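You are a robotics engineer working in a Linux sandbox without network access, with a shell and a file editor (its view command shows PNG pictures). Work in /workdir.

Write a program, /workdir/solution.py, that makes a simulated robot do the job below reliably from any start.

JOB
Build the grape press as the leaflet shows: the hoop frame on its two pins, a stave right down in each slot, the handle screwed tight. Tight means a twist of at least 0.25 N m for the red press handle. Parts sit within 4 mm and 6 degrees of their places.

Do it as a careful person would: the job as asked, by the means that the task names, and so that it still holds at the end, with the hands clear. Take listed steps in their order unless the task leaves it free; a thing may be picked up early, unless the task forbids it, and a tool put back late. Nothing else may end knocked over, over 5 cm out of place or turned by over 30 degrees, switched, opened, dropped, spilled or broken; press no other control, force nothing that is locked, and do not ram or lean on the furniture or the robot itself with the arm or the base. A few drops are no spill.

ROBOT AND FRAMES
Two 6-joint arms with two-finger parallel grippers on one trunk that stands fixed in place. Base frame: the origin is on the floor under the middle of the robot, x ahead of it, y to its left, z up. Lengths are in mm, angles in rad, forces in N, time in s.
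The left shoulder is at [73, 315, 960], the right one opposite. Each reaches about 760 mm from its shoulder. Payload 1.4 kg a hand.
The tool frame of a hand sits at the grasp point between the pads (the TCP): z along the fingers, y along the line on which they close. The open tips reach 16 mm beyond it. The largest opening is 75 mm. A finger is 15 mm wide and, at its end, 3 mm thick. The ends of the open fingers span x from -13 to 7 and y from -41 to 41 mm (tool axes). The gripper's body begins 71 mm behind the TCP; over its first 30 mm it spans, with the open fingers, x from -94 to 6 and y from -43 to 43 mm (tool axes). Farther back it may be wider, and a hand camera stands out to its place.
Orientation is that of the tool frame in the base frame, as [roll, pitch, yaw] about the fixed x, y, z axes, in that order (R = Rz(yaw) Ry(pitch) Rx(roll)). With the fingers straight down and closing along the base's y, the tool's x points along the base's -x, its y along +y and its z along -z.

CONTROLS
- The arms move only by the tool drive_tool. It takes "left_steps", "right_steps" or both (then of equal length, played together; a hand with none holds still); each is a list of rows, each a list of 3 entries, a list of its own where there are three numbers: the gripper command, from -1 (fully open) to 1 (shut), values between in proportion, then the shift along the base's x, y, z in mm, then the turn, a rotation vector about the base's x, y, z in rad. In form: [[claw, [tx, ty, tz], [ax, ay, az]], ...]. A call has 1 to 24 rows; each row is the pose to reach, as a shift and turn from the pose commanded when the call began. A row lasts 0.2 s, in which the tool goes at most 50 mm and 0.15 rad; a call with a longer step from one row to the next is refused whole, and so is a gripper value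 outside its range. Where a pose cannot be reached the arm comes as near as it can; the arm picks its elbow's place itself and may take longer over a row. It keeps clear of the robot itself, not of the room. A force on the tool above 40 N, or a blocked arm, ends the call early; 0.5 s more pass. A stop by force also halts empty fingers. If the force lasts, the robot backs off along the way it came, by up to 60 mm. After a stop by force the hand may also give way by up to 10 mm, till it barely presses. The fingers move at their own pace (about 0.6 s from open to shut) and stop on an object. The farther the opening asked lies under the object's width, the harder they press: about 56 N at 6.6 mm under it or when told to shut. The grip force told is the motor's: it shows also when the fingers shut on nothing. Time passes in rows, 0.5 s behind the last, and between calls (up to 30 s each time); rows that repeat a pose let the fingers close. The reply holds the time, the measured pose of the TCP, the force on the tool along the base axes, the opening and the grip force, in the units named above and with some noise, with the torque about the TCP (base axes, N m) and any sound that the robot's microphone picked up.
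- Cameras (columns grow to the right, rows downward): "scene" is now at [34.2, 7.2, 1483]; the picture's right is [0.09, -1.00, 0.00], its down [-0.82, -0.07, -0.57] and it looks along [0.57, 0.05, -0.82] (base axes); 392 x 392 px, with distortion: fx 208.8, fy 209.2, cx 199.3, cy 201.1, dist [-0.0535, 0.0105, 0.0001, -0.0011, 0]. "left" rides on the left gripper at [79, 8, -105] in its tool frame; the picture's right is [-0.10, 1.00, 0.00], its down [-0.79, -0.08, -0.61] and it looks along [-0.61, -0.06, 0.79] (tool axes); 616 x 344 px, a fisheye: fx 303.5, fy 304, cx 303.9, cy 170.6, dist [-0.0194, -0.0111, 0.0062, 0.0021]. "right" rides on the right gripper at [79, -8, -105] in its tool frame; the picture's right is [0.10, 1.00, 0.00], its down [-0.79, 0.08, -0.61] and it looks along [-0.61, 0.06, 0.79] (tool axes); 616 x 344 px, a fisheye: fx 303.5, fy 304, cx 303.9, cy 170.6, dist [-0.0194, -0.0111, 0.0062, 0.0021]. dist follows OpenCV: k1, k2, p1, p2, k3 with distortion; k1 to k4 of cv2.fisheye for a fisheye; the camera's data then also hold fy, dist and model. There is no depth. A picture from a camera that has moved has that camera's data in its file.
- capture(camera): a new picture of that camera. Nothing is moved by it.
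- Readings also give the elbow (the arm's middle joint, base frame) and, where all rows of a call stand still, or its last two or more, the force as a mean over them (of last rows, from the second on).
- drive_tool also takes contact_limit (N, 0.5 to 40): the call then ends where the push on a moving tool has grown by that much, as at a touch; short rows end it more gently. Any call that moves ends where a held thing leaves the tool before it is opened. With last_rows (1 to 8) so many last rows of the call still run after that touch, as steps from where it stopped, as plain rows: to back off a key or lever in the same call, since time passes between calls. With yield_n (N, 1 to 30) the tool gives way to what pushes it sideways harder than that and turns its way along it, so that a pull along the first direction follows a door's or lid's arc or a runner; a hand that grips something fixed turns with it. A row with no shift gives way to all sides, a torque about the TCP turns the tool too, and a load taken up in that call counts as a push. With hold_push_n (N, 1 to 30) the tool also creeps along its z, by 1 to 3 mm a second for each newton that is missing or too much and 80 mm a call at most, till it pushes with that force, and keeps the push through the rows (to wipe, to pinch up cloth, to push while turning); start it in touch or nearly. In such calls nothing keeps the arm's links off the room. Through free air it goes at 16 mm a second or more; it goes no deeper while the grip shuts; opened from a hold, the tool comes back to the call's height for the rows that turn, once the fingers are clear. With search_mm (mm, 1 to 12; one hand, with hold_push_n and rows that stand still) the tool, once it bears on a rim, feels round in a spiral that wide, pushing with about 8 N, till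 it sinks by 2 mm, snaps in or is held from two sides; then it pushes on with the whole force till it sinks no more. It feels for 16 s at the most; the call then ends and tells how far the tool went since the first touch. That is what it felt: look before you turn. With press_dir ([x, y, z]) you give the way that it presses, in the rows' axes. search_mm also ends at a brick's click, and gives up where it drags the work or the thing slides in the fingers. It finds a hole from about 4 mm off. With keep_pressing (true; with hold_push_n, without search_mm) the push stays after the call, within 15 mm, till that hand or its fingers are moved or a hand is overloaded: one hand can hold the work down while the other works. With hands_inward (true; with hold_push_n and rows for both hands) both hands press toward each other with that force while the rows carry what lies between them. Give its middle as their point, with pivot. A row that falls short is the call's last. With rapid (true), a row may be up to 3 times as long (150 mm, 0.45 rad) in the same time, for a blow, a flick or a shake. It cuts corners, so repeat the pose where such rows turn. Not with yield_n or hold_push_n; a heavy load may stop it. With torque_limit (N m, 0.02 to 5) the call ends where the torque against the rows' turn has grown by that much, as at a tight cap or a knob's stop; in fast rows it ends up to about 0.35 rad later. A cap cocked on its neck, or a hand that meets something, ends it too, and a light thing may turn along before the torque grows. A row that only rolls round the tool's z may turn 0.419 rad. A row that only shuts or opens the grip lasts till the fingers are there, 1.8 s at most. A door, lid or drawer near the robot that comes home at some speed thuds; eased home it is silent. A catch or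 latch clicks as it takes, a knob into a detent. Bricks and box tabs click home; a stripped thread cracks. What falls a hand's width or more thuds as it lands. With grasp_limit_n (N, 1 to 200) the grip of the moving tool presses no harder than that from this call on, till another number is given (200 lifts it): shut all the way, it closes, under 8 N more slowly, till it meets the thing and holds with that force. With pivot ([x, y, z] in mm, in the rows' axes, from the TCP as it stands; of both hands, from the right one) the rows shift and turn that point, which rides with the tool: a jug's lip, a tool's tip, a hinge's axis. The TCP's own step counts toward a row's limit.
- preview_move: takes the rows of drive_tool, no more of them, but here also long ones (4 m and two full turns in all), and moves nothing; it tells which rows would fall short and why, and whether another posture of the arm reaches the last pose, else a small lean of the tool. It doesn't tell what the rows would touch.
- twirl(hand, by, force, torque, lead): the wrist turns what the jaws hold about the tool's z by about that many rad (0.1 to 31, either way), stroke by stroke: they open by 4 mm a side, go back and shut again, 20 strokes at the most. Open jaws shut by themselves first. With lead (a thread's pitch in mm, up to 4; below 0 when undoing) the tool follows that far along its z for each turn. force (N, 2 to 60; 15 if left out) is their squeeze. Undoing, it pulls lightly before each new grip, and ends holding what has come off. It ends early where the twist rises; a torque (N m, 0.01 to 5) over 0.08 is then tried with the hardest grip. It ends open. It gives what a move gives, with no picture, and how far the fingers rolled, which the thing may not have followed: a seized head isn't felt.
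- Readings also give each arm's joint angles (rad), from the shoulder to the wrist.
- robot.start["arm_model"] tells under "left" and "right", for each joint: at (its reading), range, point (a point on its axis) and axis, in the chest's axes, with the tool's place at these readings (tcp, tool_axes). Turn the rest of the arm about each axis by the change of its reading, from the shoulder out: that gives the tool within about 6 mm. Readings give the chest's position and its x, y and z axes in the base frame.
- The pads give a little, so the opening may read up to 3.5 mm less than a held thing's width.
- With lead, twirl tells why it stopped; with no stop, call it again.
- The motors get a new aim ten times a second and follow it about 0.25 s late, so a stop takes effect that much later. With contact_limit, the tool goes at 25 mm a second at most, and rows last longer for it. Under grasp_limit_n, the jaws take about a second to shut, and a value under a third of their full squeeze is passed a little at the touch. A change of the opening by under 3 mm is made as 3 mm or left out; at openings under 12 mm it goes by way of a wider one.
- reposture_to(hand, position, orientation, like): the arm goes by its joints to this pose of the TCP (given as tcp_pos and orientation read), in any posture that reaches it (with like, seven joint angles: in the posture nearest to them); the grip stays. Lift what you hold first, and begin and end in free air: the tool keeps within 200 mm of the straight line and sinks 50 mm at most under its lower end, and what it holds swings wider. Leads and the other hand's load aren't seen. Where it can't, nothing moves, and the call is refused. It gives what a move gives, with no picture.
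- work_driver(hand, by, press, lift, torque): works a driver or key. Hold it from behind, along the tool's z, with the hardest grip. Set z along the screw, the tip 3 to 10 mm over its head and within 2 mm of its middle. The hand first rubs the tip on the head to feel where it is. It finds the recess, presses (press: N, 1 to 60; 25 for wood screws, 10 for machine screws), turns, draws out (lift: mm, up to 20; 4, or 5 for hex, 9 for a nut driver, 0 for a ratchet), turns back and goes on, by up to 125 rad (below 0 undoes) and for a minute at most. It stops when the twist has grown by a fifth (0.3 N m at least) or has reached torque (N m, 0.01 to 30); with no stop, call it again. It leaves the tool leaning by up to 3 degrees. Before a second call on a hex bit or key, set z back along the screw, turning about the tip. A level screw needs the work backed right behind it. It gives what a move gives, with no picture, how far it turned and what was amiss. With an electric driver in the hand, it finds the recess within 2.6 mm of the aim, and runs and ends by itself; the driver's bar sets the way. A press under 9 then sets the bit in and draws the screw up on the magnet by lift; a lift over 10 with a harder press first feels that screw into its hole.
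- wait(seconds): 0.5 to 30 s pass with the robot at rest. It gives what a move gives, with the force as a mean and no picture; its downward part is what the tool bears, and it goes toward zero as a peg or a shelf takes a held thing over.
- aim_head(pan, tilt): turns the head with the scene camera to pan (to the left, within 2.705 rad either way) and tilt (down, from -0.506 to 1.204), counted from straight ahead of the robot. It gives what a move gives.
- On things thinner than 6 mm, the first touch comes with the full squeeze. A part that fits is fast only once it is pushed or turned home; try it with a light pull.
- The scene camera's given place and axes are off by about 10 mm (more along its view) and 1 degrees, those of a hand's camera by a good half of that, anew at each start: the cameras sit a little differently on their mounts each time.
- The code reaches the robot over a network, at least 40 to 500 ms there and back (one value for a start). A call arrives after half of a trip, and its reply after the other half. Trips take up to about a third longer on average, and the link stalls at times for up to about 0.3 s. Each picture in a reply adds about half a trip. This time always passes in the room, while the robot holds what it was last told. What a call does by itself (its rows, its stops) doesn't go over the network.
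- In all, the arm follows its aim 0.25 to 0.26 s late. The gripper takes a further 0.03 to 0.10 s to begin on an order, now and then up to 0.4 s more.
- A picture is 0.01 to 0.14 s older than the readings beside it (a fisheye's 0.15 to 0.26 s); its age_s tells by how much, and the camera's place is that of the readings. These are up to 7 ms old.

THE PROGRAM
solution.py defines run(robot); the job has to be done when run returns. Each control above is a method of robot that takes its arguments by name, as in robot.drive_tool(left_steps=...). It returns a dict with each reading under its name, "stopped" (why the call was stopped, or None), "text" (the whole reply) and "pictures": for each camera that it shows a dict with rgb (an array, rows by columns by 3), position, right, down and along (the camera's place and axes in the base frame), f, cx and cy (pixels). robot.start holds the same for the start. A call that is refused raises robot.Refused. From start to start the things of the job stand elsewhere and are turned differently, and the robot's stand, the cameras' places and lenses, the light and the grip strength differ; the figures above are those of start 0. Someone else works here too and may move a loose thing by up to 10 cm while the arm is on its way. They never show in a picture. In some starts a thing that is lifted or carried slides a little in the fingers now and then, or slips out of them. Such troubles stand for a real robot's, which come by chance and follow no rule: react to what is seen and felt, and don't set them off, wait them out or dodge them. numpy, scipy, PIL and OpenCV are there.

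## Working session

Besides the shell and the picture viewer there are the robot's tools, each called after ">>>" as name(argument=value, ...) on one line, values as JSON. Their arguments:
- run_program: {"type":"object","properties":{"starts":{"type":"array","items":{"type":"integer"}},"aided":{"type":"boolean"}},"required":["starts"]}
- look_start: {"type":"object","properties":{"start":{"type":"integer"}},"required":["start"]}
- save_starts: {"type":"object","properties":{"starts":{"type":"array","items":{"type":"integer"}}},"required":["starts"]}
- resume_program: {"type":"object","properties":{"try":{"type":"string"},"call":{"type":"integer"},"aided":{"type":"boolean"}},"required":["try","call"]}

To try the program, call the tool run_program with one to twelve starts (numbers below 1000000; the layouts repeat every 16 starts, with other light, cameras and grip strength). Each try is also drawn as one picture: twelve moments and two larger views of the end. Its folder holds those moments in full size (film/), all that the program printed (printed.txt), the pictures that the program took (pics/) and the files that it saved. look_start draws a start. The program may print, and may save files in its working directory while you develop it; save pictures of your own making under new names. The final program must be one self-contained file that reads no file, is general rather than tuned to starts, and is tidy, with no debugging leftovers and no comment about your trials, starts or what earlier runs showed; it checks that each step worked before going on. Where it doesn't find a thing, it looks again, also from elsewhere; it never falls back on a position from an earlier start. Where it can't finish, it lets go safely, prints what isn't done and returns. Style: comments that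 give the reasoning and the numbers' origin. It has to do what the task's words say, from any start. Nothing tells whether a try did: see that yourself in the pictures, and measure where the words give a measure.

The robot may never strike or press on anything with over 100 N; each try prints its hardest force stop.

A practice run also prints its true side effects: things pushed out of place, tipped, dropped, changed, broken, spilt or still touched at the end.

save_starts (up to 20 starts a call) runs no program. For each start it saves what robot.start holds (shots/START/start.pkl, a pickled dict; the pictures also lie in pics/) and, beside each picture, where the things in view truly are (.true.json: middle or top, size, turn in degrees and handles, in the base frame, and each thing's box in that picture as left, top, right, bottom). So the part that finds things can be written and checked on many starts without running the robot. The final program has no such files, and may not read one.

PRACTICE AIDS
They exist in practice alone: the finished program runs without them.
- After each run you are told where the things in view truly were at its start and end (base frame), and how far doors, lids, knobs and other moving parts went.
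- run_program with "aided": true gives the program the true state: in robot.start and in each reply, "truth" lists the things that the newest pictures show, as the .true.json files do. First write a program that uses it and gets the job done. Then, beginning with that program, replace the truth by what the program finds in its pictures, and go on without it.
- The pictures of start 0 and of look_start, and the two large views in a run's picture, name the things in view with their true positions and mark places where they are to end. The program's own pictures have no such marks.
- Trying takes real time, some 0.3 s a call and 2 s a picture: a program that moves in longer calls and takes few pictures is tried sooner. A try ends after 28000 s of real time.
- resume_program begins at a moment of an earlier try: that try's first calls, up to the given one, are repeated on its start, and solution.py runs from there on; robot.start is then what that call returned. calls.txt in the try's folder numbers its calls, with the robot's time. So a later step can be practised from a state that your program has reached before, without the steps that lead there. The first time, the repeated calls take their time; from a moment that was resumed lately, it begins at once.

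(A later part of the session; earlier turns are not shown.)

```bash
cd /workdir && wc -l src/*.py && cat src/a_geom.py src/d_arm.py
```

```text
   175 src/a_geom.py
   446 src/b_vision.py
   188 src/c_parts.py
   185 src/d_arm.py
   313 src/e_world.py
   126 src/f_plan.py
   315 src/g_hands.py
   288 src/h_job.py
  2036 total
"""Builds the grape press in the leaflet's order: strainer, round board, three blocks crosswise, hoop frame,
twelve staves, collar, handle.

The arms are soft and their readings are degrees off, so the cameras lead. Every picture is matched against
the known shapes of the parts, and one Kalman filter keeps both the parts' places and each arm's errors.
The same softness gives forces: a joint that is commanded beyond where it can go pushes in proportion.

Lengths are in mm, angles in rad, forces in N. The world frame is the robot's base frame. A part's own frame
has its origin in the middle of its underside, z up. Sizes were measured in close pictures of the parts.
"""
import functools
import itertools
from collections import Counter, namedtuple

import cv2
import numpy as np
from scipy.linalg import block_diag
from scipy.spatial import ConvexHull
from scipy.spatial.transform import Rotation

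# ----------------------------------------------------------------------------------------------
# Poses (4 x 4 matrices) and the arms' kinematics
# ----------------------------------------------------------------------------------------------

TABLE_Z = 740.0
UP = np.array([0.0, 0.0, 1.0])
DOWN = np.diag([-1.0, 1.0, -1.0])  # the tool's axes with the fingers straight down, closing along y


def unit(v):
    v = np.asarray(v, float)
    return v / np.linalg.norm(v, axis=-1, keepdims=True)


def wrap(a, period=2 * np.pi):
    return (a + period / 2) % period - period / 2


def ramp(x, zero, one):
    return np.clip((x - zero) / (one - zero), 0.0, 1.0)


def rot_x(a):
    c, s = np.cos(a), np.sin(a)
    return np.array([[1, 0, 0], [0, c, -s], [0, s, c]])


def rot_y(a):
    c, s = np.cos(a), np.sin(a)
    return np.array([[c, 0, s], [0, 1, 0], [-s, 0, c]])


def rot_z(a):
    c, s = np.cos(a), np.sin(a)
    return np.array([[c, -s, 0], [s, c, 0], [0, 0, 1]])


def expm(v):
    return cv2.Rodrigues(np.array(v, float))[0]


def logm(R):
    return Rotation.from_matrix(R).as_rotvec()


def pose(R, p):
    T = np.eye(4)
    T[:3, :3], T[:3, 3] = R, p
    return T


def upright(x, y, z, yaw=0.0):
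    return pose(rot_z(yaw), [x, y, z])


def inv(T):
    return pose(T[:3, :3].T, -T[:3, :3].T @ T[:3, 3])


def apply(T, P):
    return np.asarray(P, float) @ T[:3, :3].T + T[:3, 3]


def shifted(T, by):
    return pose(T[:3, :3], T[:3, 3] + by)


def moved(T, step):
    """T shifted by step[:3] and turned about its own origin by step[3:] (world axes)."""
    return pose(expm(step[3:]) @ T[:3, :3], T[:3, 3] + step[:3])


def step_between(A, B):
    """The step that moves A to B."""
    return np.r_[B[:3, 3] - A[:3, 3], logm(B[:3, :3] @ A[:3, :3].T)]


def bearing(v):
    return np.arctan2(v[1], v[0])


def toward(angle):
    return np.array([np.cos(angle), np.sin(angle), 0.0])


def hull(points):
    xy = np.asarray(points)[..., :2].reshape(-1, 2)
    return xy[ConvexHull(xy).vertices]


def depth_in(points, at):
    """How far the places at lie inside the points' hull, seen from above; below 0 outside."""
    corners = hull(points)
    sides, to = np.roll(corners, -1, 0) - corners, np.asarray(at)[..., None, :2] - corners
    inward = np.min((to[..., 1] * sides[:, 0] - to[..., 0] * sides[:, 1]) / np.linalg.norm(sides, axis=1), -1)
    along = np.clip(np.sum(to * sides, -1) / np.sum(sides ** 2, 1), 0.0, 1.0)
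    return np.where(inward > 0.0, inward, -np.linalg.norm(to - along[..., None] * sides, axis=-1).min(-1))


def tool_axes(heading, tilt):
    """Fingers that lean from straight down by tilt, tips toward the heading, and close level across it.

    The camera is then behind and under them."""
    return rot_z(heading) @ rot_y(-tilt) @ DOWN


# The links, from robot.start["arm_model"]. The joints are: azimuth, shoulder, elbow, wrist pitch, wrist yaw, roll.
ARM_AXIS = {'left': np.array([60.0, 300.0, 0.0]), 'right': np.array([60.0, -300.0, 0.0])}
SHOULDER = np.array([20.0, 0.0, 960.0])  # from the foot of the arm's upright axis
UPPER_ARM, FOREARM, FOREARM_BEND = 264.0, np.hypot(245.0, 60.0), np.arctan2(60.0, 245.0)
WRIST_LINK = 74.0
WRIST = np.array([-44.0, 0.0, -166.3])  # where the last two axes meet, in the tool frame
LOWEST = np.array([-2.5, -1.5, FOREARM_BEND + 0.22, -1.53, -1.53, -2.05])  # the elbow keeps a little bend
HIGHEST = np.array([2.5, 2.0, 3.0, 1.53, 1.53, 2.05])


def links(side, q):
    """The elbow's and the wrist pitch joint's places, and the tool's pose."""
    azimuth, shoulder, elbow, pitch, yaw, roll = q
    turn, lean = rot_z(azimuth), shoulder + elbow + pitch - np.pi
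    first = SHOULDER + rot_y(shoulder)[:, 2] * UPPER_ARM
    second = first + rot_y(shoulder + elbow - FOREARM_BEND)[:, 2] * FOREARM
    third = second - rot_y(lean)[:, 2] * WRIST_LINK
    first, second, third = ARM_AXIS[side] + np.array([first, second, third]) @ turn.T
    R = turn @ rot_y(lean) @ rot_x(yaw) @ rot_z(roll) @ DOWN
    return first, second, pose(R, third - R @ WRIST)


def forward(side, q):
    return links(side, q)[2]


def joints_for(side, T):
    """The joint angles for a tool pose. Beyond reach, the elbow comes out straight."""
    wrist = apply(T, WRIST) - ARM_AXIS[side]
    azimuth = bearing(wrist)
    M = rot_z(-azimuth) @ T[:3, :3] @ DOWN
    lean, yaw, roll = np.arctan2(M[0, 2], M[2, 2]), -np.arcsin(np.clip(M[1, 2], -1, 1)), np.arctan2(M[1, 0], M[1, 1])
    out = np.hypot(wrist[0], wrist[1]) + WRIST_LINK * np.sin(lean) - SHOULDER[0]
    up = wrist[2] + WRIST_LINK * np.cos(lean) - SHOULDER[2]
    bend = np.arccos(np.clip((out ** 2 + up ** 2 - UPPER_ARM ** 2 - FOREARM ** 2) / (2 * UPPER_ARM * FOREARM), -1, 1))
    shoulder = np.arctan2(out, up) - np.arctan2(FOREARM * np.sin(bend), UPPER_ARM + FOREARM * np.cos(bend))
    elbow = bend + FOREARM_BEND
    return np.array([azimuth, shoulder, elbow, lean + np.pi - shoulder - elbow, yaw, roll])


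def leeway(q):
    """How far the nearest joint is from its limit."""
    return min(np.min(q - LOWEST), np.min(HIGHEST - q))


def slopes(function, x):
    """The steps of a pose per unit of each entry of x, as columns."""
    T = function(x)
    return np.array([step_between(T, function(x + 1e-4 * e)) for e in np.eye(len(x))]).T / 1e-4


# ----------------------------------------------------------------------------------------------
# An arm: what its readings mean, and how to move it truly
# ----------------------------------------------------------------------------------------------

STIFFNESS = np.array([80e3, 80e3, 80e3, 10e3, 10e3, 10e3])  # N mm per rad of a joint's lag, from lag against force
# By how much friction holds each joint behind its command, turning backward and forward, as measured at rest.
LAGS = np.array([[-3.0, -13.0, -9.0, -1.0, -5.5, -5.0], [4.0, 11.5, 2.5, 4.5, 4.5, 3.0]]) * 1e-3
RUN_UP = np.array([10.0, 0.0, 0.0, 0.0, 9.0, 9.0]) * 1e-3  # more than the backlash of the joints that bear no weight
# An arm's errors, sized from comparing its readings with its camera: the six joints' zeros; the sag of three joints;
# two links' lengths and the sideways offset; a step at the tool; a step at the shoulder; and a rest that is local.
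REST_ERROR = np.array([0.5, 0.5, 0.5, 2e-3, 2e-3, 2e-3])
ERROR_SIZE = np.r_[0.01, 0.02, 0.02, 0.055, 0.025, 0.035, 0.01, 0.01, 0.01, 3.0, 3.0, 3.0,
                   1.0, 1.0, 3.0, 6e-3, 6e-3, 1e-3, 12.0, 6.0, 7.0, 8e-3, 8e-3, 1e-3, REST_ERROR]
NO_WRENCH = np.zeros(6)


class Setback(Exception):
    """A step did not work; it can be tried again."""


def wrench_of(force, lever=(0.0, 0.0, 0.0)):
    """The wrench of a force that acts lever away from the TCP."""
    return np.r_[force, np.cross(lever, force)]


def true_pose(side, q, errors):
    upper, fore, hand = np.sin(np.cumsum(q[1:4]) - [0.0, FOREARM_BEND, 0.0])
    q = q + errors[:6]
    q[1:4] += errors[6:9] * [0.6 * upper + 0.4 * fore, fore, hand]  # sag grows with the weight's lever
    elbow, wrist, T = links(side, q)
    shoulder = ARM_AXIS[side] + rot_z(q[0]) @ SHOULDER
    T[:3, 3] += errors[9:12] @ [(elbow - shoulder) / UPPER_ARM, (wrist - elbow) / FOREARM, toward(q[0] + np.pi / 2)]
    T = shifted(T @ moved(np.eye(4), errors[12:18]), -shoulder)
    return moved(shifted(moved(np.eye(4), errors[18:24]) @ T, shoulder), errors[24:])


class Arm(Placed):
    """T is the tool's true pose as far as it is known. Paths are lists of joint angles, one for each row."""

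    def __init__(self, robot, side, on_reply):
        self.robot, self.side, self.on_reply = robot, side, on_reply
        self.axis, self.errors = ARM_AXIS[side], np.zeros(len(ERROR_SIZE))
        self.parent, self.step, self.lags, self.turned = None, np.zeros(6), LAGS.copy(), np.zeros(6)
        self.load, self.claw, self.q = None, -1.0, None
        self.hand = Body('hand', hand_shape(OPEN), np.eye(4))
        self.hand.parent = self
        self.read(robot.start)
        self.forget()

    def read(self, reply):
        turn = Rotation.from_euler('xyz', reply[self.side + '_orientation']).as_matrix()
        self.q = joints_for(self.side, pose(turn, reply[self.side + '_tcp_pos']))
        self.posture, self.width = list(reply[self.side + '_joint angles']), reply[self.side + '_grip_width']
        self.local, self.hand.shape = self.pose_at(self.q), hand_shape(round(self.width * 2) / 2)

    def distance(self, points):
        """From the arm's upright axis."""
        return np.linalg.norm(np.asarray(points)[..., :2] - self.axis[:2], axis=-1)

    def pose_at(self, q):
        return true_pose(self.side, q, self.errors)

    def slopes(self):
        return slopes(lambda errors: true_pose(self.side, self.q, errors), self.errors)

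    def correct(self, change):
        self.errors = self.errors + change
        self.local = self.pose_at(self.q)

    def solve(self, T, rounds=3):
        """The joint readings at which the tool truly has the pose T."""
        told = T
        for _ in range(rounds):
            q = joints_for(self.side, told)
            told = T @ inv(self.pose_at(q)) @ forward(self.side, q)
        return joints_for(self.side, told)

    def forget(self):
        """Rows count from the pose last commanded, which is unknown at first and after a stop."""
        self.aim, self.led, self.commanded, self.in_step = self.q, self.q, forward(self.side, self.q), False

    def resync(self):
        self.forget()
        turn = Rotation.from_matrix(self.commanded[:3, :3]).as_euler('xyz')
        self.on_reply(self.robot.reposture_to(hand=self.side, position=self.commanded[:3, 3].tolist(),
                                              orientation=turn.tolist(), like=self.posture))
        self.in_step = True

    def send(self, poses):
        """Plays commanded poses, with more rows between them where a step would be too long."""
        rows, last = [], self.commanded
        for T in poses:
            step = step_between(last, T)
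            n = int(max(np.linalg.norm(step[:3]) / 48.0, np.linalg.norm(step[3:]) / 0.145)) + 1
            rows += [moved(last, step * (k + 1) / n) for k in range(n)]
            last = T
        for part in np.array_split(np.array(rows), (len(rows) + 23) // 24):
            steps = [step_between(self.commanded, T) for T in part]
            reply = self.robot.drive_tool(**{self.side + '_steps': [[self.claw, s[:3].tolist(), s[3:].tolist()] for s in steps]})
            self.commanded = part[-1]
            self.on_reply(reply)
            if reply['stopped']:
                self.forget()
                raise Setback(f'the {self.side} arm stopped: {reply["stopped"]}')

    def lead(self, q, wrench):
        """How far the joints' commands must lead for the tool to exert the wrench and bear its load."""
        if self.load is not None:
            lever = self.pose_at(q)[:3, :3] @ apply(self.load.local, self.load.shape.box.mean(0))
            wrench = wrench + wrench_of(WEIGHTS[self.load.kind] * UP, lever)
        return slopes(lambda angles: forward(self.side, angles), q).T @ wrench / STIFFNESS if wrench.any() else 0.0

    def follow(self, path, wrench=NO_WRENCH, hold=1):
        """Goes along the path, each joint led by its lag. The wrench may be one for each row."""
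        poses = []
        for q, exerted in zip(path, np.broadcast_to(wrench, (len(path), 6))):
            led = q + self.lead(q, exerted)
            change, self.aim, self.led = led - self.led, q, led
            back = (change * self.turned < 0.0) & (np.abs(change) > 6e-4)
            self.turned = np.where(back, change, self.turned + np.copysign(change, self.turned))  # since it last reversed
            lag = np.where(self.turned < 0.0, *self.lags)
            lag[1] *= 0.1 + 0.9 * self.distance(forward(self.side, q)[:3, 3]) / 480.0  # grows with the load
            poses.append(forward(self.side, led + lag))
        self.send(poses + poses[-1:] * hold)

    def learn_lags(self):
        """To be called at rest in free air. The joints stick and slip, so one miss counts only in part."""
        ran = np.abs(self.turned) > np.where(RUN_UP > 0.0, 0.005, 0.05)
        miss = self.aim - self.q
        miss[1:4] -= miss[2] * np.array([-0.5, 1.0, -0.5])  # noise in the readings, where it hardly moves the tool
        self.lags[(self.turned >= 0.0).astype(int), np.arange(6)] += 0.25 * ran * np.clip(miss, -0.006, 0.006)
        self.lags = np.clip(self.lags, LAGS - 0.005, LAGS + 0.005)

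    def insist(self, most=3.0):
        """Brings the tool to the height aimed at, against a sticking shoulder or with up to most N on what is under it."""
        force = 0.0
        while abs(self.shortfall()[2]) > 1.8 and abs(force) < most:
            force += np.sign(force or self.shortfall()[2]) * np.clip(0.3 * abs(self.shortfall()[2]), 1.0, most - abs(force) + 0.01)
            self.follow([self.aim], wrench_of(force * UP), hold=0)  # the arm gives about 0.3 N a millimetre
            if force * self.shortfall()[2] < 0.0:
                break

    def shortfall(self):
        return self.pose_at(self.aim)[:3, 3] - self.at

    def line(self, T, pace):
        """The path straight from the pose aimed at to T, at up to pace mm a row."""
        start = self.pose_at(self.aim)
        step = step_between(start, T)
        n = int(max(np.linalg.norm(step[:3]), 300.0 * np.linalg.norm(step[3:])) / pace) + 1
        return [self.solve(moved(start, step * (k + 1) / n)) for k in range(n)]

    def slide(self, by, pace=12.0, insist=0.0):
        """Shifts the tool straight; returns by how much it falls short, as a vector."""
        self.follow(self.line(shifted(self.pose_at(self.aim), by), pace))
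        self.insist(insist)
        return self.shortfall()

    def settle(self, T, path=(), rounds=4):
        """Comes to rest at T in free air, ready to go straight down from there.

        The three sideways joints always come from the same side, so their backlash repeats. Sinking leaves
        them as they are, so the run-up is repeated till they stand right."""
        q = self.solve(T)
        for _ in range(rounds):
            self.follow([*path] + [q - share * RUN_UP for share in (1.0, 1.0, 0.6, 0.3, 0.0)])
            if np.linalg.norm(T[:3, 3] - self.at) > 30.0:
                self.in_step = False
                raise Setback(f'the {self.side} arm did not get to its place')
            self.learn_lags()
            path, miss = (), step_between(self.pose_at(np.where(RUN_UP > 0.0, self.q, q)), T)
            if np.linalg.norm(miss[:3]) < 0.8 and np.linalg.norm(miss[3:]) < 0.006:
                break
        if abs(self.shortfall()[2]) > 3.0:
            self.insist()

    def aim_grip(self, width):
        """Sets the opening for the rows to come; 0 holds with the full force."""
        self.claw = float(np.clip(1.0 - 2.0 * width / OPEN, -1.0, 1.0))

    def open_to(self, width):
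        self.aim_grip(width)
        self.send([self.commanded] * 2)
```

```bash
cd /workdir && cat src/c_parts.py src/e_world.py
```

```text
# ----------------------------------------------------------------------------------------------
# The parts and the hand
# ----------------------------------------------------------------------------------------------

PAN_RADIUS, PAN_FLOOR, PAN_RIM = 112.0, 34.0, 47.0  # the base's frame has x along the pins and the spout at -y
SPOUT_GAP = 0.17  # the wall is open by this angle either side of the spout
SPINDLE_TOP, PIN_AT, PIN_TOP = 180.0, 91.6, 53.0
FRAME_INNER, FRAME_OUTER, FRAME_TOP, SLOT_AT = 60.0, 76.0, 84.0, 68.0  # a twelve-sided ring, a slot in each side
STAVE_WIDTH, STAVE_THICKNESS, STAVE_LENGTH = 26.0, 10.0, 115.0
HANDLE_ARM, HANDLE_ARM_Z = 61.5, 16.0
POCKETS = [upright(42.0 * (i - 2.5), 52.0 * (j - 0.5), 5.0) for j in range(2) for i in range(6)]  # in the rack's frame
OPEN = 75.0
WEIGHTS = {'strainer': 1.0, 'board': 1.3, 'block': 0.4, 'frame': 4.0, 'stave': 0.2, 'collar': 1.4, 'handle': 1.2}


def rectangle(half_x, half_y, x=0.0, y=0.0):
    return np.array([[x - half_x, y - half_y], [x + half_x, y - half_y], [x + half_x, y + half_y], [x - half_x, y + half_y]])


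def turned(outline, angle):
    return np.asarray(outline, float) @ rot_z(angle)[:2, :2].T


def yaws(step_deg, span_deg):
    return np.radians(np.arange(0.0, span_deg, step_deg))


def base_shape():
    shape = Shape('red', (32.0, 45.0), yaws(10, 360))
    low, spout = 27.0, 16.5
    start, end = -np.pi / 2 + SPOUT_GAP, 1.5 * np.pi - SPOUT_GAP
    for z in (low, PAN_RIM):
        shape.circle(PAN_RADIUS, z, start=start, end=end)
    shape.cone(PAN_RADIUS, low, PAN_RADIUS, PAN_RIM, rims=(False, False), hides=False)
    shape.cone(PAN_RADIUS, low, PAN_RADIUS, PAN_FLOOR, rims=(False, False))
    angles = np.linspace(start, end, 21)
    for a, b in zip(angles, angles[1:]):
        wall = [r * toward(t)[:2] for r in (PAN_RADIUS - 4.0, PAN_RADIUS) for t in (a, b)]
        shape.prism(wall, low, PAN_RIM, edges=False)
    shape.prism(rectangle(spout, 14.0, y=-122.0), 30.0, PAN_FLOOR, edges=False)
    shape.line([-spout, -136.0, 30.0], [spout, -136.0, 30.0])
    for side in (-1, 1):
        shape.prism(rectangle(1.5, 12.0, side * (spout - 1.5), -124.0), 30.0, PAN_RIM, edges=False)
        corners = [[side * spout, y, z] for y, z in ((-112, 30), (-136, 30), (-136, PAN_RIM), (-112, PAN_RIM))]
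        for a, b in zip(corners, corners[1:]):
            shape.line(a, b)
        pin = (side * PIN_AT, 0.0)
        shape.cone(4.0, PAN_FLOOR, 4.0, PIN_TOP - 6.0, pin, rims=(False, True))
        shape.cone(4.0, PIN_TOP - 6.0, 0.5, PIN_TOP, pin, rims=(False, False))
    shape.cone(6.8, PAN_FLOOR, 6.8, SPINDLE_TOP - 7.0, rims=(True, False))
    shape.cone(6.8, SPINDLE_TOP - 7.0, 5.0, SPINDLE_TOP, rims=(False, True))
    return shape


def ring_shape():
    shape = Shape('iron', (78.0,))
    half = np.tan(np.pi / 12)
    for k, angle in enumerate(yaws(30, 360)):
        side = turned([[r, r * half * s] for r, s in ((FRAME_INNER, -1), (FRAME_OUTER, -1), (FRAME_OUTER, 1), (FRAME_INNER, 1))], angle)
        slot = turned([[62.2, -13.7], [62.2, 13.7]], angle)
        for low, high in ((0.0, 17.5), (66.0, FRAME_TOP)):
            shape.prism(side, low, high, edges=False)
            for z in (low, high):
                shape.line([*side[1], z], [*side[2], z])
                shape.line([*side[3], z], [*side[0], z])
            shape.line([*slot[0], high], [*slot[1], high])
        if k % 3 == 0:
            post = turned(rectangle(1.7, 6.0, FRAME_OUTER + 1.7), angle)
            shape.prism(post, 0.0, 81.0, edges=False)
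            for corner in post[1:3]:
                shape.line([*corner, 17.5], [*corner, 66.0])
    return shape


def with_lugs(shape):
    for side in (-1, 1):
        shape.cone(11.1, 0.0, 11.1, 5.0, (side * PIN_AT, 0.0))
        shape.circle(4.3, 5.0, (side * PIN_AT, 0.0))
    return shape


def disc_shape(stuff, thickness, hub, height, hole):
    shape = Shape(stuff, (1.0, thickness - 1.0))
    shape.cone(56.0, 0.0, 56.0, thickness, rims=(thickness > 5.0, True))
    shape.cone(hub, thickness, hub, height)
    shape.circle(hole, height)
    return shape


def block_shape():
    shape = Shape('wood', (2.0, 16.0), yaws(10, 180))
    shape.prism(rectangle(48.0, 17.0), 0.0, 18.0)
    shape.circle(7.7, 18.0)
    return shape


def collar_shape():
    shape = Shape('brass', (15.0, 3.0))
    shape.cone(20.0, 0.0, 15.6, 22.0)
    shape.circle(7.7, 22.0)
    return shape


def handle_shape():
    shape = Shape('red', (HANDLE_ARM_Z, HANDLE_ARM_Z + 3.0), yaws(6, 180))
    hub, rod, ball, top = 15.6, 5.5, 9.0, 25.7
    shape.cone(hub, 0.0, hub, top)
    shape.circle(7.1, top)
    for side in (-1, 1):
        root, neck, end = (np.array([side * r, 0.0, HANDLE_ARM_Z]) for r in (hub, HANDLE_ARM - ball, HANDLE_ARM))
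        shape.rounds.append((root, neck, rod, rod))
        shape.solid([p + rod * rot_x(a)[:, 1] for p in (root, end) for a in yaws(60, 360)])
        shape.balls.append((end, ball))
        shape.solid(end + 0.65 * ball * np.array(list(itertools.product((-1, 1), repeat=3))))
    return shape


def stave_shape():
    shape, bevel = Shape('wood'), 2.0
    rings = [np.c_[rectangle(STAVE_WIDTH / 2 - inset, STAVE_THICKNESS / 2 - inset), np.full(4, z)]
             for inset, z in ((bevel, 0.0), (0.0, bevel), (0.0, STAVE_LENGTH - bevel), (bevel, STAVE_LENGTH))]
    shape.solid(np.concatenate(rings))
    for ring in rings:
        shape.loop(ring)
    for a, b in zip(rings[1], rings[2]):
        shape.line(a, b)
    return shape


def rack_shape():
    shape = Shape('iron')
    shape.prism(rectangle(131.0, 45.3), 0.0, 30.0)
    return shape


def full_rack_shape():
    """The dark rack is best found by the block of staves that stand in it."""
    shape = Shape('wood', (105.0, 70.0), yaws(4, 180), crowded=True)
    shape.prism(rectangle(118.0, 31.0), 30.0, 120.0, edges=False)
    return shape


SHAPES = {'base': base_shape(), 'frame': with_lugs(ring_shape()), 'ring': ring_shape(), 'block': block_shape(), 'collar': collar_shape(),
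          'strainer': disc_shape('steel', 3.4, 15.8, 22.0, 7.3), 'board': disc_shape('wood', 15.4, 20.0, 30.0, 7.7),
          'handle': handle_shape(), 'stave': stave_shape(),
          'rack': rack_shape(), 'full rack': full_rack_shape(), 'lugs': with_lugs(Shape('iron'))}

# A finger in the tool frame: at each z, its thickness and the x of its back edge. Its front is at x = 7.
FINGER = np.array([[16.0, 2.3, -6.8], [-10.8, 7.1, -25.1], [-50.0, 22.3, -51.8], [-62.0, 22.3, -60.0]])
CAMERA = np.array([79.0, 0.0, -105.0])
PINCH = np.array([-1.5, 0.0, 8.0])  # the spot of the pads that takes things: near the tips, for the parts are low
TIPS = np.array([7.0, 0.0, 16.0])  # the corner that is lowest when the fingers lean


@functools.cache
def hand_shape(width):
    shape = Shape('black')
    for side in (-1, 1):
        inner = side * width / 2
        sections = [[[x, inner + side * t, z] for x in (7.0, back) for t in (0.0, thickness)] for z, thickness, back in FINGER]
        for a, b in zip(sections, sections[1:]):
            shape.solid(a + b)
            shape.line(a[1], b[1])
        tip = sections[0]
        shape.line(tip[0], tip[1])
        shape.line(tip[0], tip[2])
        shape.line(tip[2], [-41.6, inner, -35.0])
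    shape.prism(rectangle(52.0, 62.0, -43.0), -100.0, -60.0, edges=False)
    shape.prism(rectangle(48.0, 45.0, -44.0), -215.0, -100.0, edges=False)
    return shape


@functools.cache
def hand_spheres(width):
    """Rows of x, y, z and radius that wrap the hand, for keeping it clear of things."""
    rows = []
    for z in np.r_[16.0, np.arange(11.0, -70.0, -7.0)]:
        thickness, back = (np.interp(-z, -FINGER[:, 0], FINGER[:, k]) for k in (1, 2))
        rows += [[x, side * (width / 2 + t), z, 0.0] for x in np.linspace(7.0, back, int((7.0 - back) / 8.0) + 2)
                 for side in (-1, 1) for t in (0.0, thickness)]
    # The gripper's body as the task gives it, and somewhat wider farther back; the camera (a 30 mm cube) on its arm.
    for z, half in ((-69.0, 38.0), (-81.0, 40.0), (-93.0, 42.0), (-110.0, 44.0), (-130.0, 40.0)):
        rows += [[x, y, z, 8.0] for x in np.linspace(-86.0, -2.0, 9) for y in np.linspace(-half, half, 9)
                 if z > -70.0 or x in (-86.0, -2.0) or abs(y) == half]
    rows += [[86.0, y, -115.0, 23.0] for y in (-8.0, 8.0)] + [[x, 0.0, -135.0, 18.0] for x in (15.0, 35.0, 55.0)]
    return np.array(rows + [[*WRIST, 45.0]])


# ----------------------------------------------------------------------------------------------
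# What is where
# ----------------------------------------------------------------------------------------------

class Filter:
    """One Kalman filter over the errors of everything that is placed. A picture measures one thing against another."""

    def __init__(self):
        self.P, self.slots = np.zeros((0, 0)), {}

    def reset(self, member, covariance):
        """Gives a member a fresh doubt about its place on its parent."""
        if member not in self.slots:
            self.slots[member] = slice(len(self.P), len(self.P) + len(covariance))
            self.P = block_diag(self.P, covariance)
        slot = self.slots[member]
        self.P[slot, :] = self.P[:, slot] = 0.0
        self.P[slot, slot] = covariance

    def widen(self, member, covariance):
        self.P[self.slots[member], self.slots[member]] += covariance

    def own_doubt(self, member):
        return self.P[self.slots[member], self.slots[member]]

    def relative(self, body, other):
        """The steps of the body against the other per unit of each error, and their covariance."""
        H = np.zeros((6, len(self.P)))
        for sign, member in ((1.0, body), (-1.0, other)):
            while member is not None:
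                if member in self.slots:
                    lever = np.eye(6)
                    lever[:3, 3:] = np.cross(np.eye(3), body.at - member.at).T
                    H[:, self.slots[member]] += sign * lever @ member.slopes()
                member = member.parent
        return H, H @ self.P @ H.T + doubt(0.15, 0.15, 0.05, 0.05)

    def absorb(self, H, before, step, after):
        """Takes in a measured step that has narrowed the covariance from before to after."""
        gain = np.linalg.solve(before, H @ self.P).T
        self.P = self.P - gain @ (before - after) @ gain.T
        self.P = (self.P + self.P.T) / 2
        change = gain @ step
        for member, slot in self.slots.items():
            member.correct(change[slot])

    def drift(self, arm, kept):
        """An arm's local error is partly another after it has moved."""
        rest = slice(self.slots[arm].stop - 6, self.slots[arm].stop)
        self.P[rest, :] *= kept
        self.P[:, rest] *= kept
        self.P[rest, rest] += np.diag((1.0 - kept ** 2) * REST_ERROR ** 2)
        arm.correct(np.r_[np.zeros(len(ERROR_SIZE) - 6), (kept - 1.0) * arm.errors[-6:]])


LOOSE = ('base', 'rack', 'frame', 'board', 'strainer', 'block', 'block', 'block', 'collar', 'handle')  # large ones first


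class World:
    """The two arms, their cameras and the parts."""

    def __init__(self, robot):
        self.robot, self.filter, self.bodies, self.eyes, self.teal = robot, Filter(), [], {}, {}
        self.arms = [Arm(robot, side, self.note) for side in ARM_AXIS]
        self.ahead = robot.start['head pan, tilt'][0]  # the head starts out facing the job
        self.tops, self.top_view = {}, None
        for arm in self.arms:
            self.filter.reset(arm, np.diag(ERROR_SIZE ** 2))
            # Large as the single errors are, they leave the tool within some millimetres of its reading.
            H, before = self.filter.relative(arm, None)
            self.filter.absorb(H, before, np.zeros(6), np.linalg.inv(np.linalg.inv(before) + np.linalg.inv(doubt(7.0, 7.0, 90, 90))))

    def note(self, reply):
        for arm in self.arms:
            before = arm.q
            arm.read(reply)
            way = np.linalg.norm(arm.q - before)
            if way > 0.003:
                self.filter.drift(arm, 0.9 * np.exp(-way / 0.8))

    def all(self, kind):
        return [body for body in self.bodies if body.kind == kind]

    def one(self, kind):
        return self.all(kind)[0]

    def put(self, body, T, parent, covariance):
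        """Notes a body's new place."""
        if body not in self.bodies:
            self.bodies.append(body)
        body.place(T, parent)
        self.filter.reset(body, covariance)

    def screens(self):
        return self.bodies + [arm.hand for arm in self.arms]

    def capture(self, arm=None):
        """A picture from an arm's camera, or from the head's."""
        name = arm.side if arm else 'scene'
        reply = self.robot.capture(camera=name)
        view = View(reply['pictures'][name], self.teal.get(name))
        self.teal.setdefault(name, view.teal)
        told = inv(forward(name, arm.q)) @ view.given if arm else view.given
        if name not in self.eyes:
            self.eyes[name] = Placed()
            self.eyes[name].place(arm.T @ told if arm else told, arm)
            self.filter.reset(self.eyes[name], doubt(4.0, 4.0, 0.4, 0.4) if arm else doubt(10.0, 14.0, 0.9, 0.9))
        view.place(self.eyes[name].T, self.eyes[name])
        return view

    def try_fit(self, view, group):
        """The share of a rigid group's edges that can be matched, and what the filter would learn from that."""
        H, before = self.filter.relative(group[0], view)
        match, after = track(view, group, self.screens(), before)
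        step, group[0].step = group[0].step, np.zeros(6)
        return match * (sum(body.seen for body in group) >= 15), (H, before, step, after)

    def loosen(self, body, view):
        """Allows for a mishap: a load that slid or swung between the pads, a thing nudged, an arm off its model."""
        if body.parent in self.arms:
            self.filter.widen(body, carried(np.diag([4.0, 0.3, 4.0, 0.02, 0.14, 0.02]) ** 2, body.local[:3, 3] - PINCH))
        else:
            self.filter.widen(body, doubt(3.0, 0.0, 0.0, 1.5) if body.parent is None else doubt(1.0, 3.0, 1.5, 4.0))
            if body.parent is None and view.parent.parent is not None:
                self.filter.widen(view.parent.parent, block_diag(np.zeros((len(ERROR_SIZE) - 6,) * 2), doubt(2.5, 1.5, 0.2, 0.2)))

    def measure(self, view, group):
        """Fits a rigid group and, if enough of its edges match, learns from it. Returns whether they did.
        A good fit matches 0.55 to 1 of them, a chance one about 0.3."""
        match, lesson = self.try_fit(view, group)
        if match < 0.85 and group[0] in self.filter.slots:
            kept = self.filter.P.copy()
            self.loosen(group[0], view)
            looser = self.try_fit(view, group)
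            if looser[0] > max(match, 0.4) + 0.06:
                match, lesson = looser
            else:
                self.filter.P = kept
        if match > 0.4:
            self.filter.absorb(*lesson)
        return match > 0.4

    def group(self, body):
        """The body, and what rides on it at a well-known place."""
        riders = [other for other in self.bodies if other is not body and other.rides_on(body)]
        return [body] + [other for other in riders if np.trace(self.filter.own_doubt(other)[:3, :3]) < 12.0]

    def share_in_sight(self, view, body):
        """The share of its edge points in sight; or that of one of its riders, if more."""
        return max(len(visible_edges(view, part, self.screens())[0]) / len(part.shape.edges_from(apply(inv(part.T), view.at))[0])
                   for part in self.group(body)[:4])

    def look(self, arm, *singles):
        """Takes a picture and learns from all that stands near on the table, then from each of the singles.
        What isn't at its place is sought round about. Returns the view and the bodies that were seen."""
        view, seen = self.capture(arm), []
        if arm and arm.width > OPEN - 1.0:  # open fingers show how the camera sits on its mount
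            self.measure(view, [arm.hand])
        near = [body for body in self.standing()
                if (arm is None or np.linalg.norm(body.at - view.at) < 620.0) and self.share_in_sight(view, body) > 0.12]
        missed = []
        for body in sorted(near, key=lambda body: -body.shape.box[1, 0] / np.linalg.norm(body.at - view.at)):
            (seen if self.measure(view, [b for b in self.group(body) if b is body or b not in singles]) else missed).append(body)
        seen += [body for body in missed if self.share_in_sight(view, body) > 0.25 and self.locate(view, body, body.at, 130.0)]
        seen += [body for body in singles if body.parent is not None and self.measure(view, [body])]
        return view, seen

    def locate(self, view, body, middle, radius):
        """Seeks a body on the table by its colour, checks the likely places by their edges, and takes the best."""
        riders = [other for other in self.bodies if other is not body and other.rides_on(body)]
        screens = [other for other in self.screens() if not other.rides_on(body)]
        former, best, merit = body.T, None, 0.0
        rough = doubt(9.0, 1.5, 0.4, 7.0)
        for score, T in find(view, SHAPES['full rack' if body.kind == 'rack' else body.kind], screens, middle, radius, self.table()):
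            body.place(T)
            search(view, [body] + riders, screens + [body] + riders, doubt(16.0, 1.5, 0.4, 8.0) if len(body.shape.points) > 200 else rough)
            match = track(view, [body] + riders, screens + [body] + riders, rough / 9.0)[0]
            if match > 0.45 and score * match > max(merit, 0.2):
                best, merit = upright(*body.at[:2], TABLE_Z, body.yaw), score * match
        body.place(former)
        if best is None:
            return False
        self.put(body, best, None, doubt(12.0, 0.2, 0.05, 6.0))
        H, before = self.filter.relative(body, view)
        self.filter.absorb(H, before, np.zeros(6), np.linalg.inv(np.linalg.inv(before) + np.linalg.inv(doubt(3.0, 6.0, 90, 90))))
        self.measure(view, [body] + riders)
        return True

    def find_lugs(self, view, frame):
        """The ring fits in twelve ways, and only the lugs tell which is right. Returns whether one stood out."""
        former, rings, merits = frame.T, [], []
        screens = [other for other in self.screens() if other is not frame]
        for yaw in (0.0, np.pi / 12):
            ring = Body('ring', SHAPES['ring'], former @ upright(0.0, 0.0, 0.0, yaw))
            rings.append((track(view, [ring], screens, doubt(2.0, 0.5, 0.3, 8.0))[0], ring))
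        ring = max(rings, key=lambda entry: entry[0])[1]
        for yaw in yaws(30, 180):
            lugs, slight = Body('lugs', SHAPES['lugs'], ring.T @ upright(0.0, 0.0, 0.0, yaw)), doubt(0.7, 0.3, 0.1, 0.7)
            contrast = search(view, [lugs], screens + [ring], slight, tries=60)
            fit(view, [lugs], screens + [ring], slight, 2.0)
            merits.append(contrast * lugs.match * ramp(lugs.seen, 0.0, 25.0))
        second, best = np.sort(merits)[-2:]
        if best < 0.15 + 1.5 * second:  # lugs in plain sight give about 0.5, bare table under 0.1
            return False
        self.put(frame, upright(*ring.at[:2], TABLE_Z, ring.yaw + np.argmax(merits) * np.pi / 6), None, doubt(4.0, 0.2, 0.05, 3.0))
        return self.measure(view, [frame])

    def find_table(self, view):
        """Notes two outlines in the head's picture: of all that may be the table top, and of what surely is."""
        self.top_view = view
        for stuff in ('table', 'teal'):
            plain = cv2.morphologyEx((view.stuff[stuff] > 0.6).astype(np.uint8), cv2.MORPH_OPEN, np.ones((3, 3)))
            _, labels, sizes, _ = cv2.connectedComponentsWithStats(cv2.dilate(plain, np.ones((2, 2))))
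            self.tops[stuff] = hull(np.argwhere((labels == 1 + np.argmax(sizes[1:, cv2.CC_STAT_AREA])) & (plain > 0))[:, ::-1])

    def table(self, surely=False):
        """The table top's outline, by the head camera's place as it is now known."""
        return self.top_view.on_level(self.tops['teal' if surely else 'table'], TABLE_Z)

    def standing(self):
        return [body for body in self.bodies if body.parent is None]

    def missing(self):
        return list((Counter(LOOSE) - Counter(body.kind for body in self.bodies)).elements())

    def discover(self, view):
        """Seeks all that hasn't been found yet."""
        for kind in self.missing():
            middle = self.one('base').at if self.all('base') else 550.0 * toward(self.ahead)
            body = Body(kind, SHAPES[kind], np.eye(4))
            staves = [Body('stave', SHAPES['stave'], pocket, body) for pocket in POCKETS if kind == 'rack']
            self.bodies += staves
            if self.locate(view, body, middle, 640.0):
                for stave in staves:
                    self.put(stave, stave.T, body, doubt(0.8, 0.3, 1.0, 2.0))
            else:
                self.bodies = [other for other in self.bodies if other not in staves]


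# ----------------------------------------------------------------------------------------------
# Keeping clear
# ----------------------------------------------------------------------------------------------

def eased(rows):
    """Shares of a way that takes so many rows at full pace. It ends slowly, for the arm trails and would cut corners."""
    return 0.5 - 0.5 * np.cos(np.linspace(0.0, np.pi, int(1.3 * rows) + 3 if rows > 1e-4 else 0)[1:])


class Room:
    """What stands in an arm's way at this moment."""
    AMPLE = 25.0  # gaps are told up to this

    def __init__(self, world, arm, ignore=()):
        self.arm = arm
        self.things = [body for body in world.screens() if not any(body.rides_on(other) for other in (arm, *ignore))]
        self.backs = [inv(body.T) for body in self.things]
        self.middles = np.array([apply(body.T, body.shape.box.mean(0)) for body in self.things])
        self.radii = np.array([np.linalg.norm(np.ptp(body.shape.box, axis=0)) / 2 for body in self.things])

    def gap(self, T, width, load=None):
        """The least gap around the hand at the pose T, around a load that it holds, and around the forearm."""
        spheres = hand_spheres(round(width))
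        if load is not None:
            points = apply(load.local, load.shape.points[::2])
            spheres = np.r_[spheres, np.c_[points, np.zeros(len(points))]]
        forearm = np.linspace(*links(self.arm.side, joints_for(self.arm.side, T))[:2], 9)
        return min(self.gap_around(apply(T, spheres[:, :3]), spheres[:, 3]), self.gap_around(forearm, np.full(9, 50.0)))

    def gap_around(self, P, radii):
        gap = min(self.AMPLE, np.min(P[:, 2] - radii) - TABLE_Z)
        low, high = (P - radii[:, None]).min(0), (P + radii[:, None]).max(0)
        apart = np.linalg.norm(self.middles - np.clip(self.middles, low, high), axis=1) - self.radii
        for k in np.flatnonzero(apart < gap):
            shape, local = self.things[k].shape, apply(self.backs[k], P)
            near = np.max(np.maximum(shape.box[0] - local, local - shape.box[1]), 1) - radii < gap
            if near.any():
                gap = min(gap, np.min(shape.distance(local[near]) - radii[near]))
        return gap

    def raised(self, q, level):
        """The joints with the tool lifted to the level, and drawn in as far as that needs."""
        T = forward(self.arm.side, q)
        if T[2, 3] >= level:
            return q
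        for inward in np.arange(0.0, 200.0, 10.0):
            up = joints_for(self.arm.side, shifted(T, (level - T[2, 3]) * UP - inward * toward(q[0])))
            if up[2] > LOWEST[2] + 0.05:
                break
        return np.clip(up, LOWEST, HIGHEST)

    def route(self, goal, width, pace=35.0):
        """A clear path to the goal's joints: up, across by the joints at the lowest level that is free, and down."""
        arm = self.arm
        ends = [arm.pose_at(q) for q in (arm.aim, goal)]
        tight = [min(0.6 * gap, gap) - 1.5 for gap in (self.gap(T, width, arm.load) for T in ends)]
        low = [forward(arm.side, q)[2, 3] for q in (arm.aim, goal)]
        for margin, level in itertools.product((1.0, 0.4), TABLE_Z + np.array([0.0, 100.0, 150.0, 200.0, 240.0, 280.0, 320.0, 360.0])):
            start, end = self.raised(arm.aim, level), self.raised(goal, level)
            far = np.linalg.norm(step_between(forward(arm.side, start), forward(arm.side, end))[:3])
            path = ([self.raised(arm.aim, z) for z in low[0] + (level - low[0]) * eased((level - low[0]) / pace)]
                    + [start + (end - start) * share for share in eased(max(far / pace, np.abs(end - start).max() / 0.11))]
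                    + [self.raised(goal, z) for z in level + (low[1] - level) * eased((level - low[1]) / pace)])
            between = [(a + b) / 2 for a, b in zip(path, path[1:])]
            for T in map(arm.pose_at, path[::-1] + between):
                # Near the ends, and straight over them, the gap may be somewhat smaller than it is there.
                away = [np.linalg.norm((T[:3, 3] - end[:3, 3]) * [0.2, 0.2, 0.01]) for end in ends]
                if self.gap(T, width, arm.load) < min(margin * 18.0, *np.add(tight, away) - 3.0 * (1.0 - margin)):
                    break
            else:
                return path
        raise Setback(f'no clear way for the {arm.side} arm')
```

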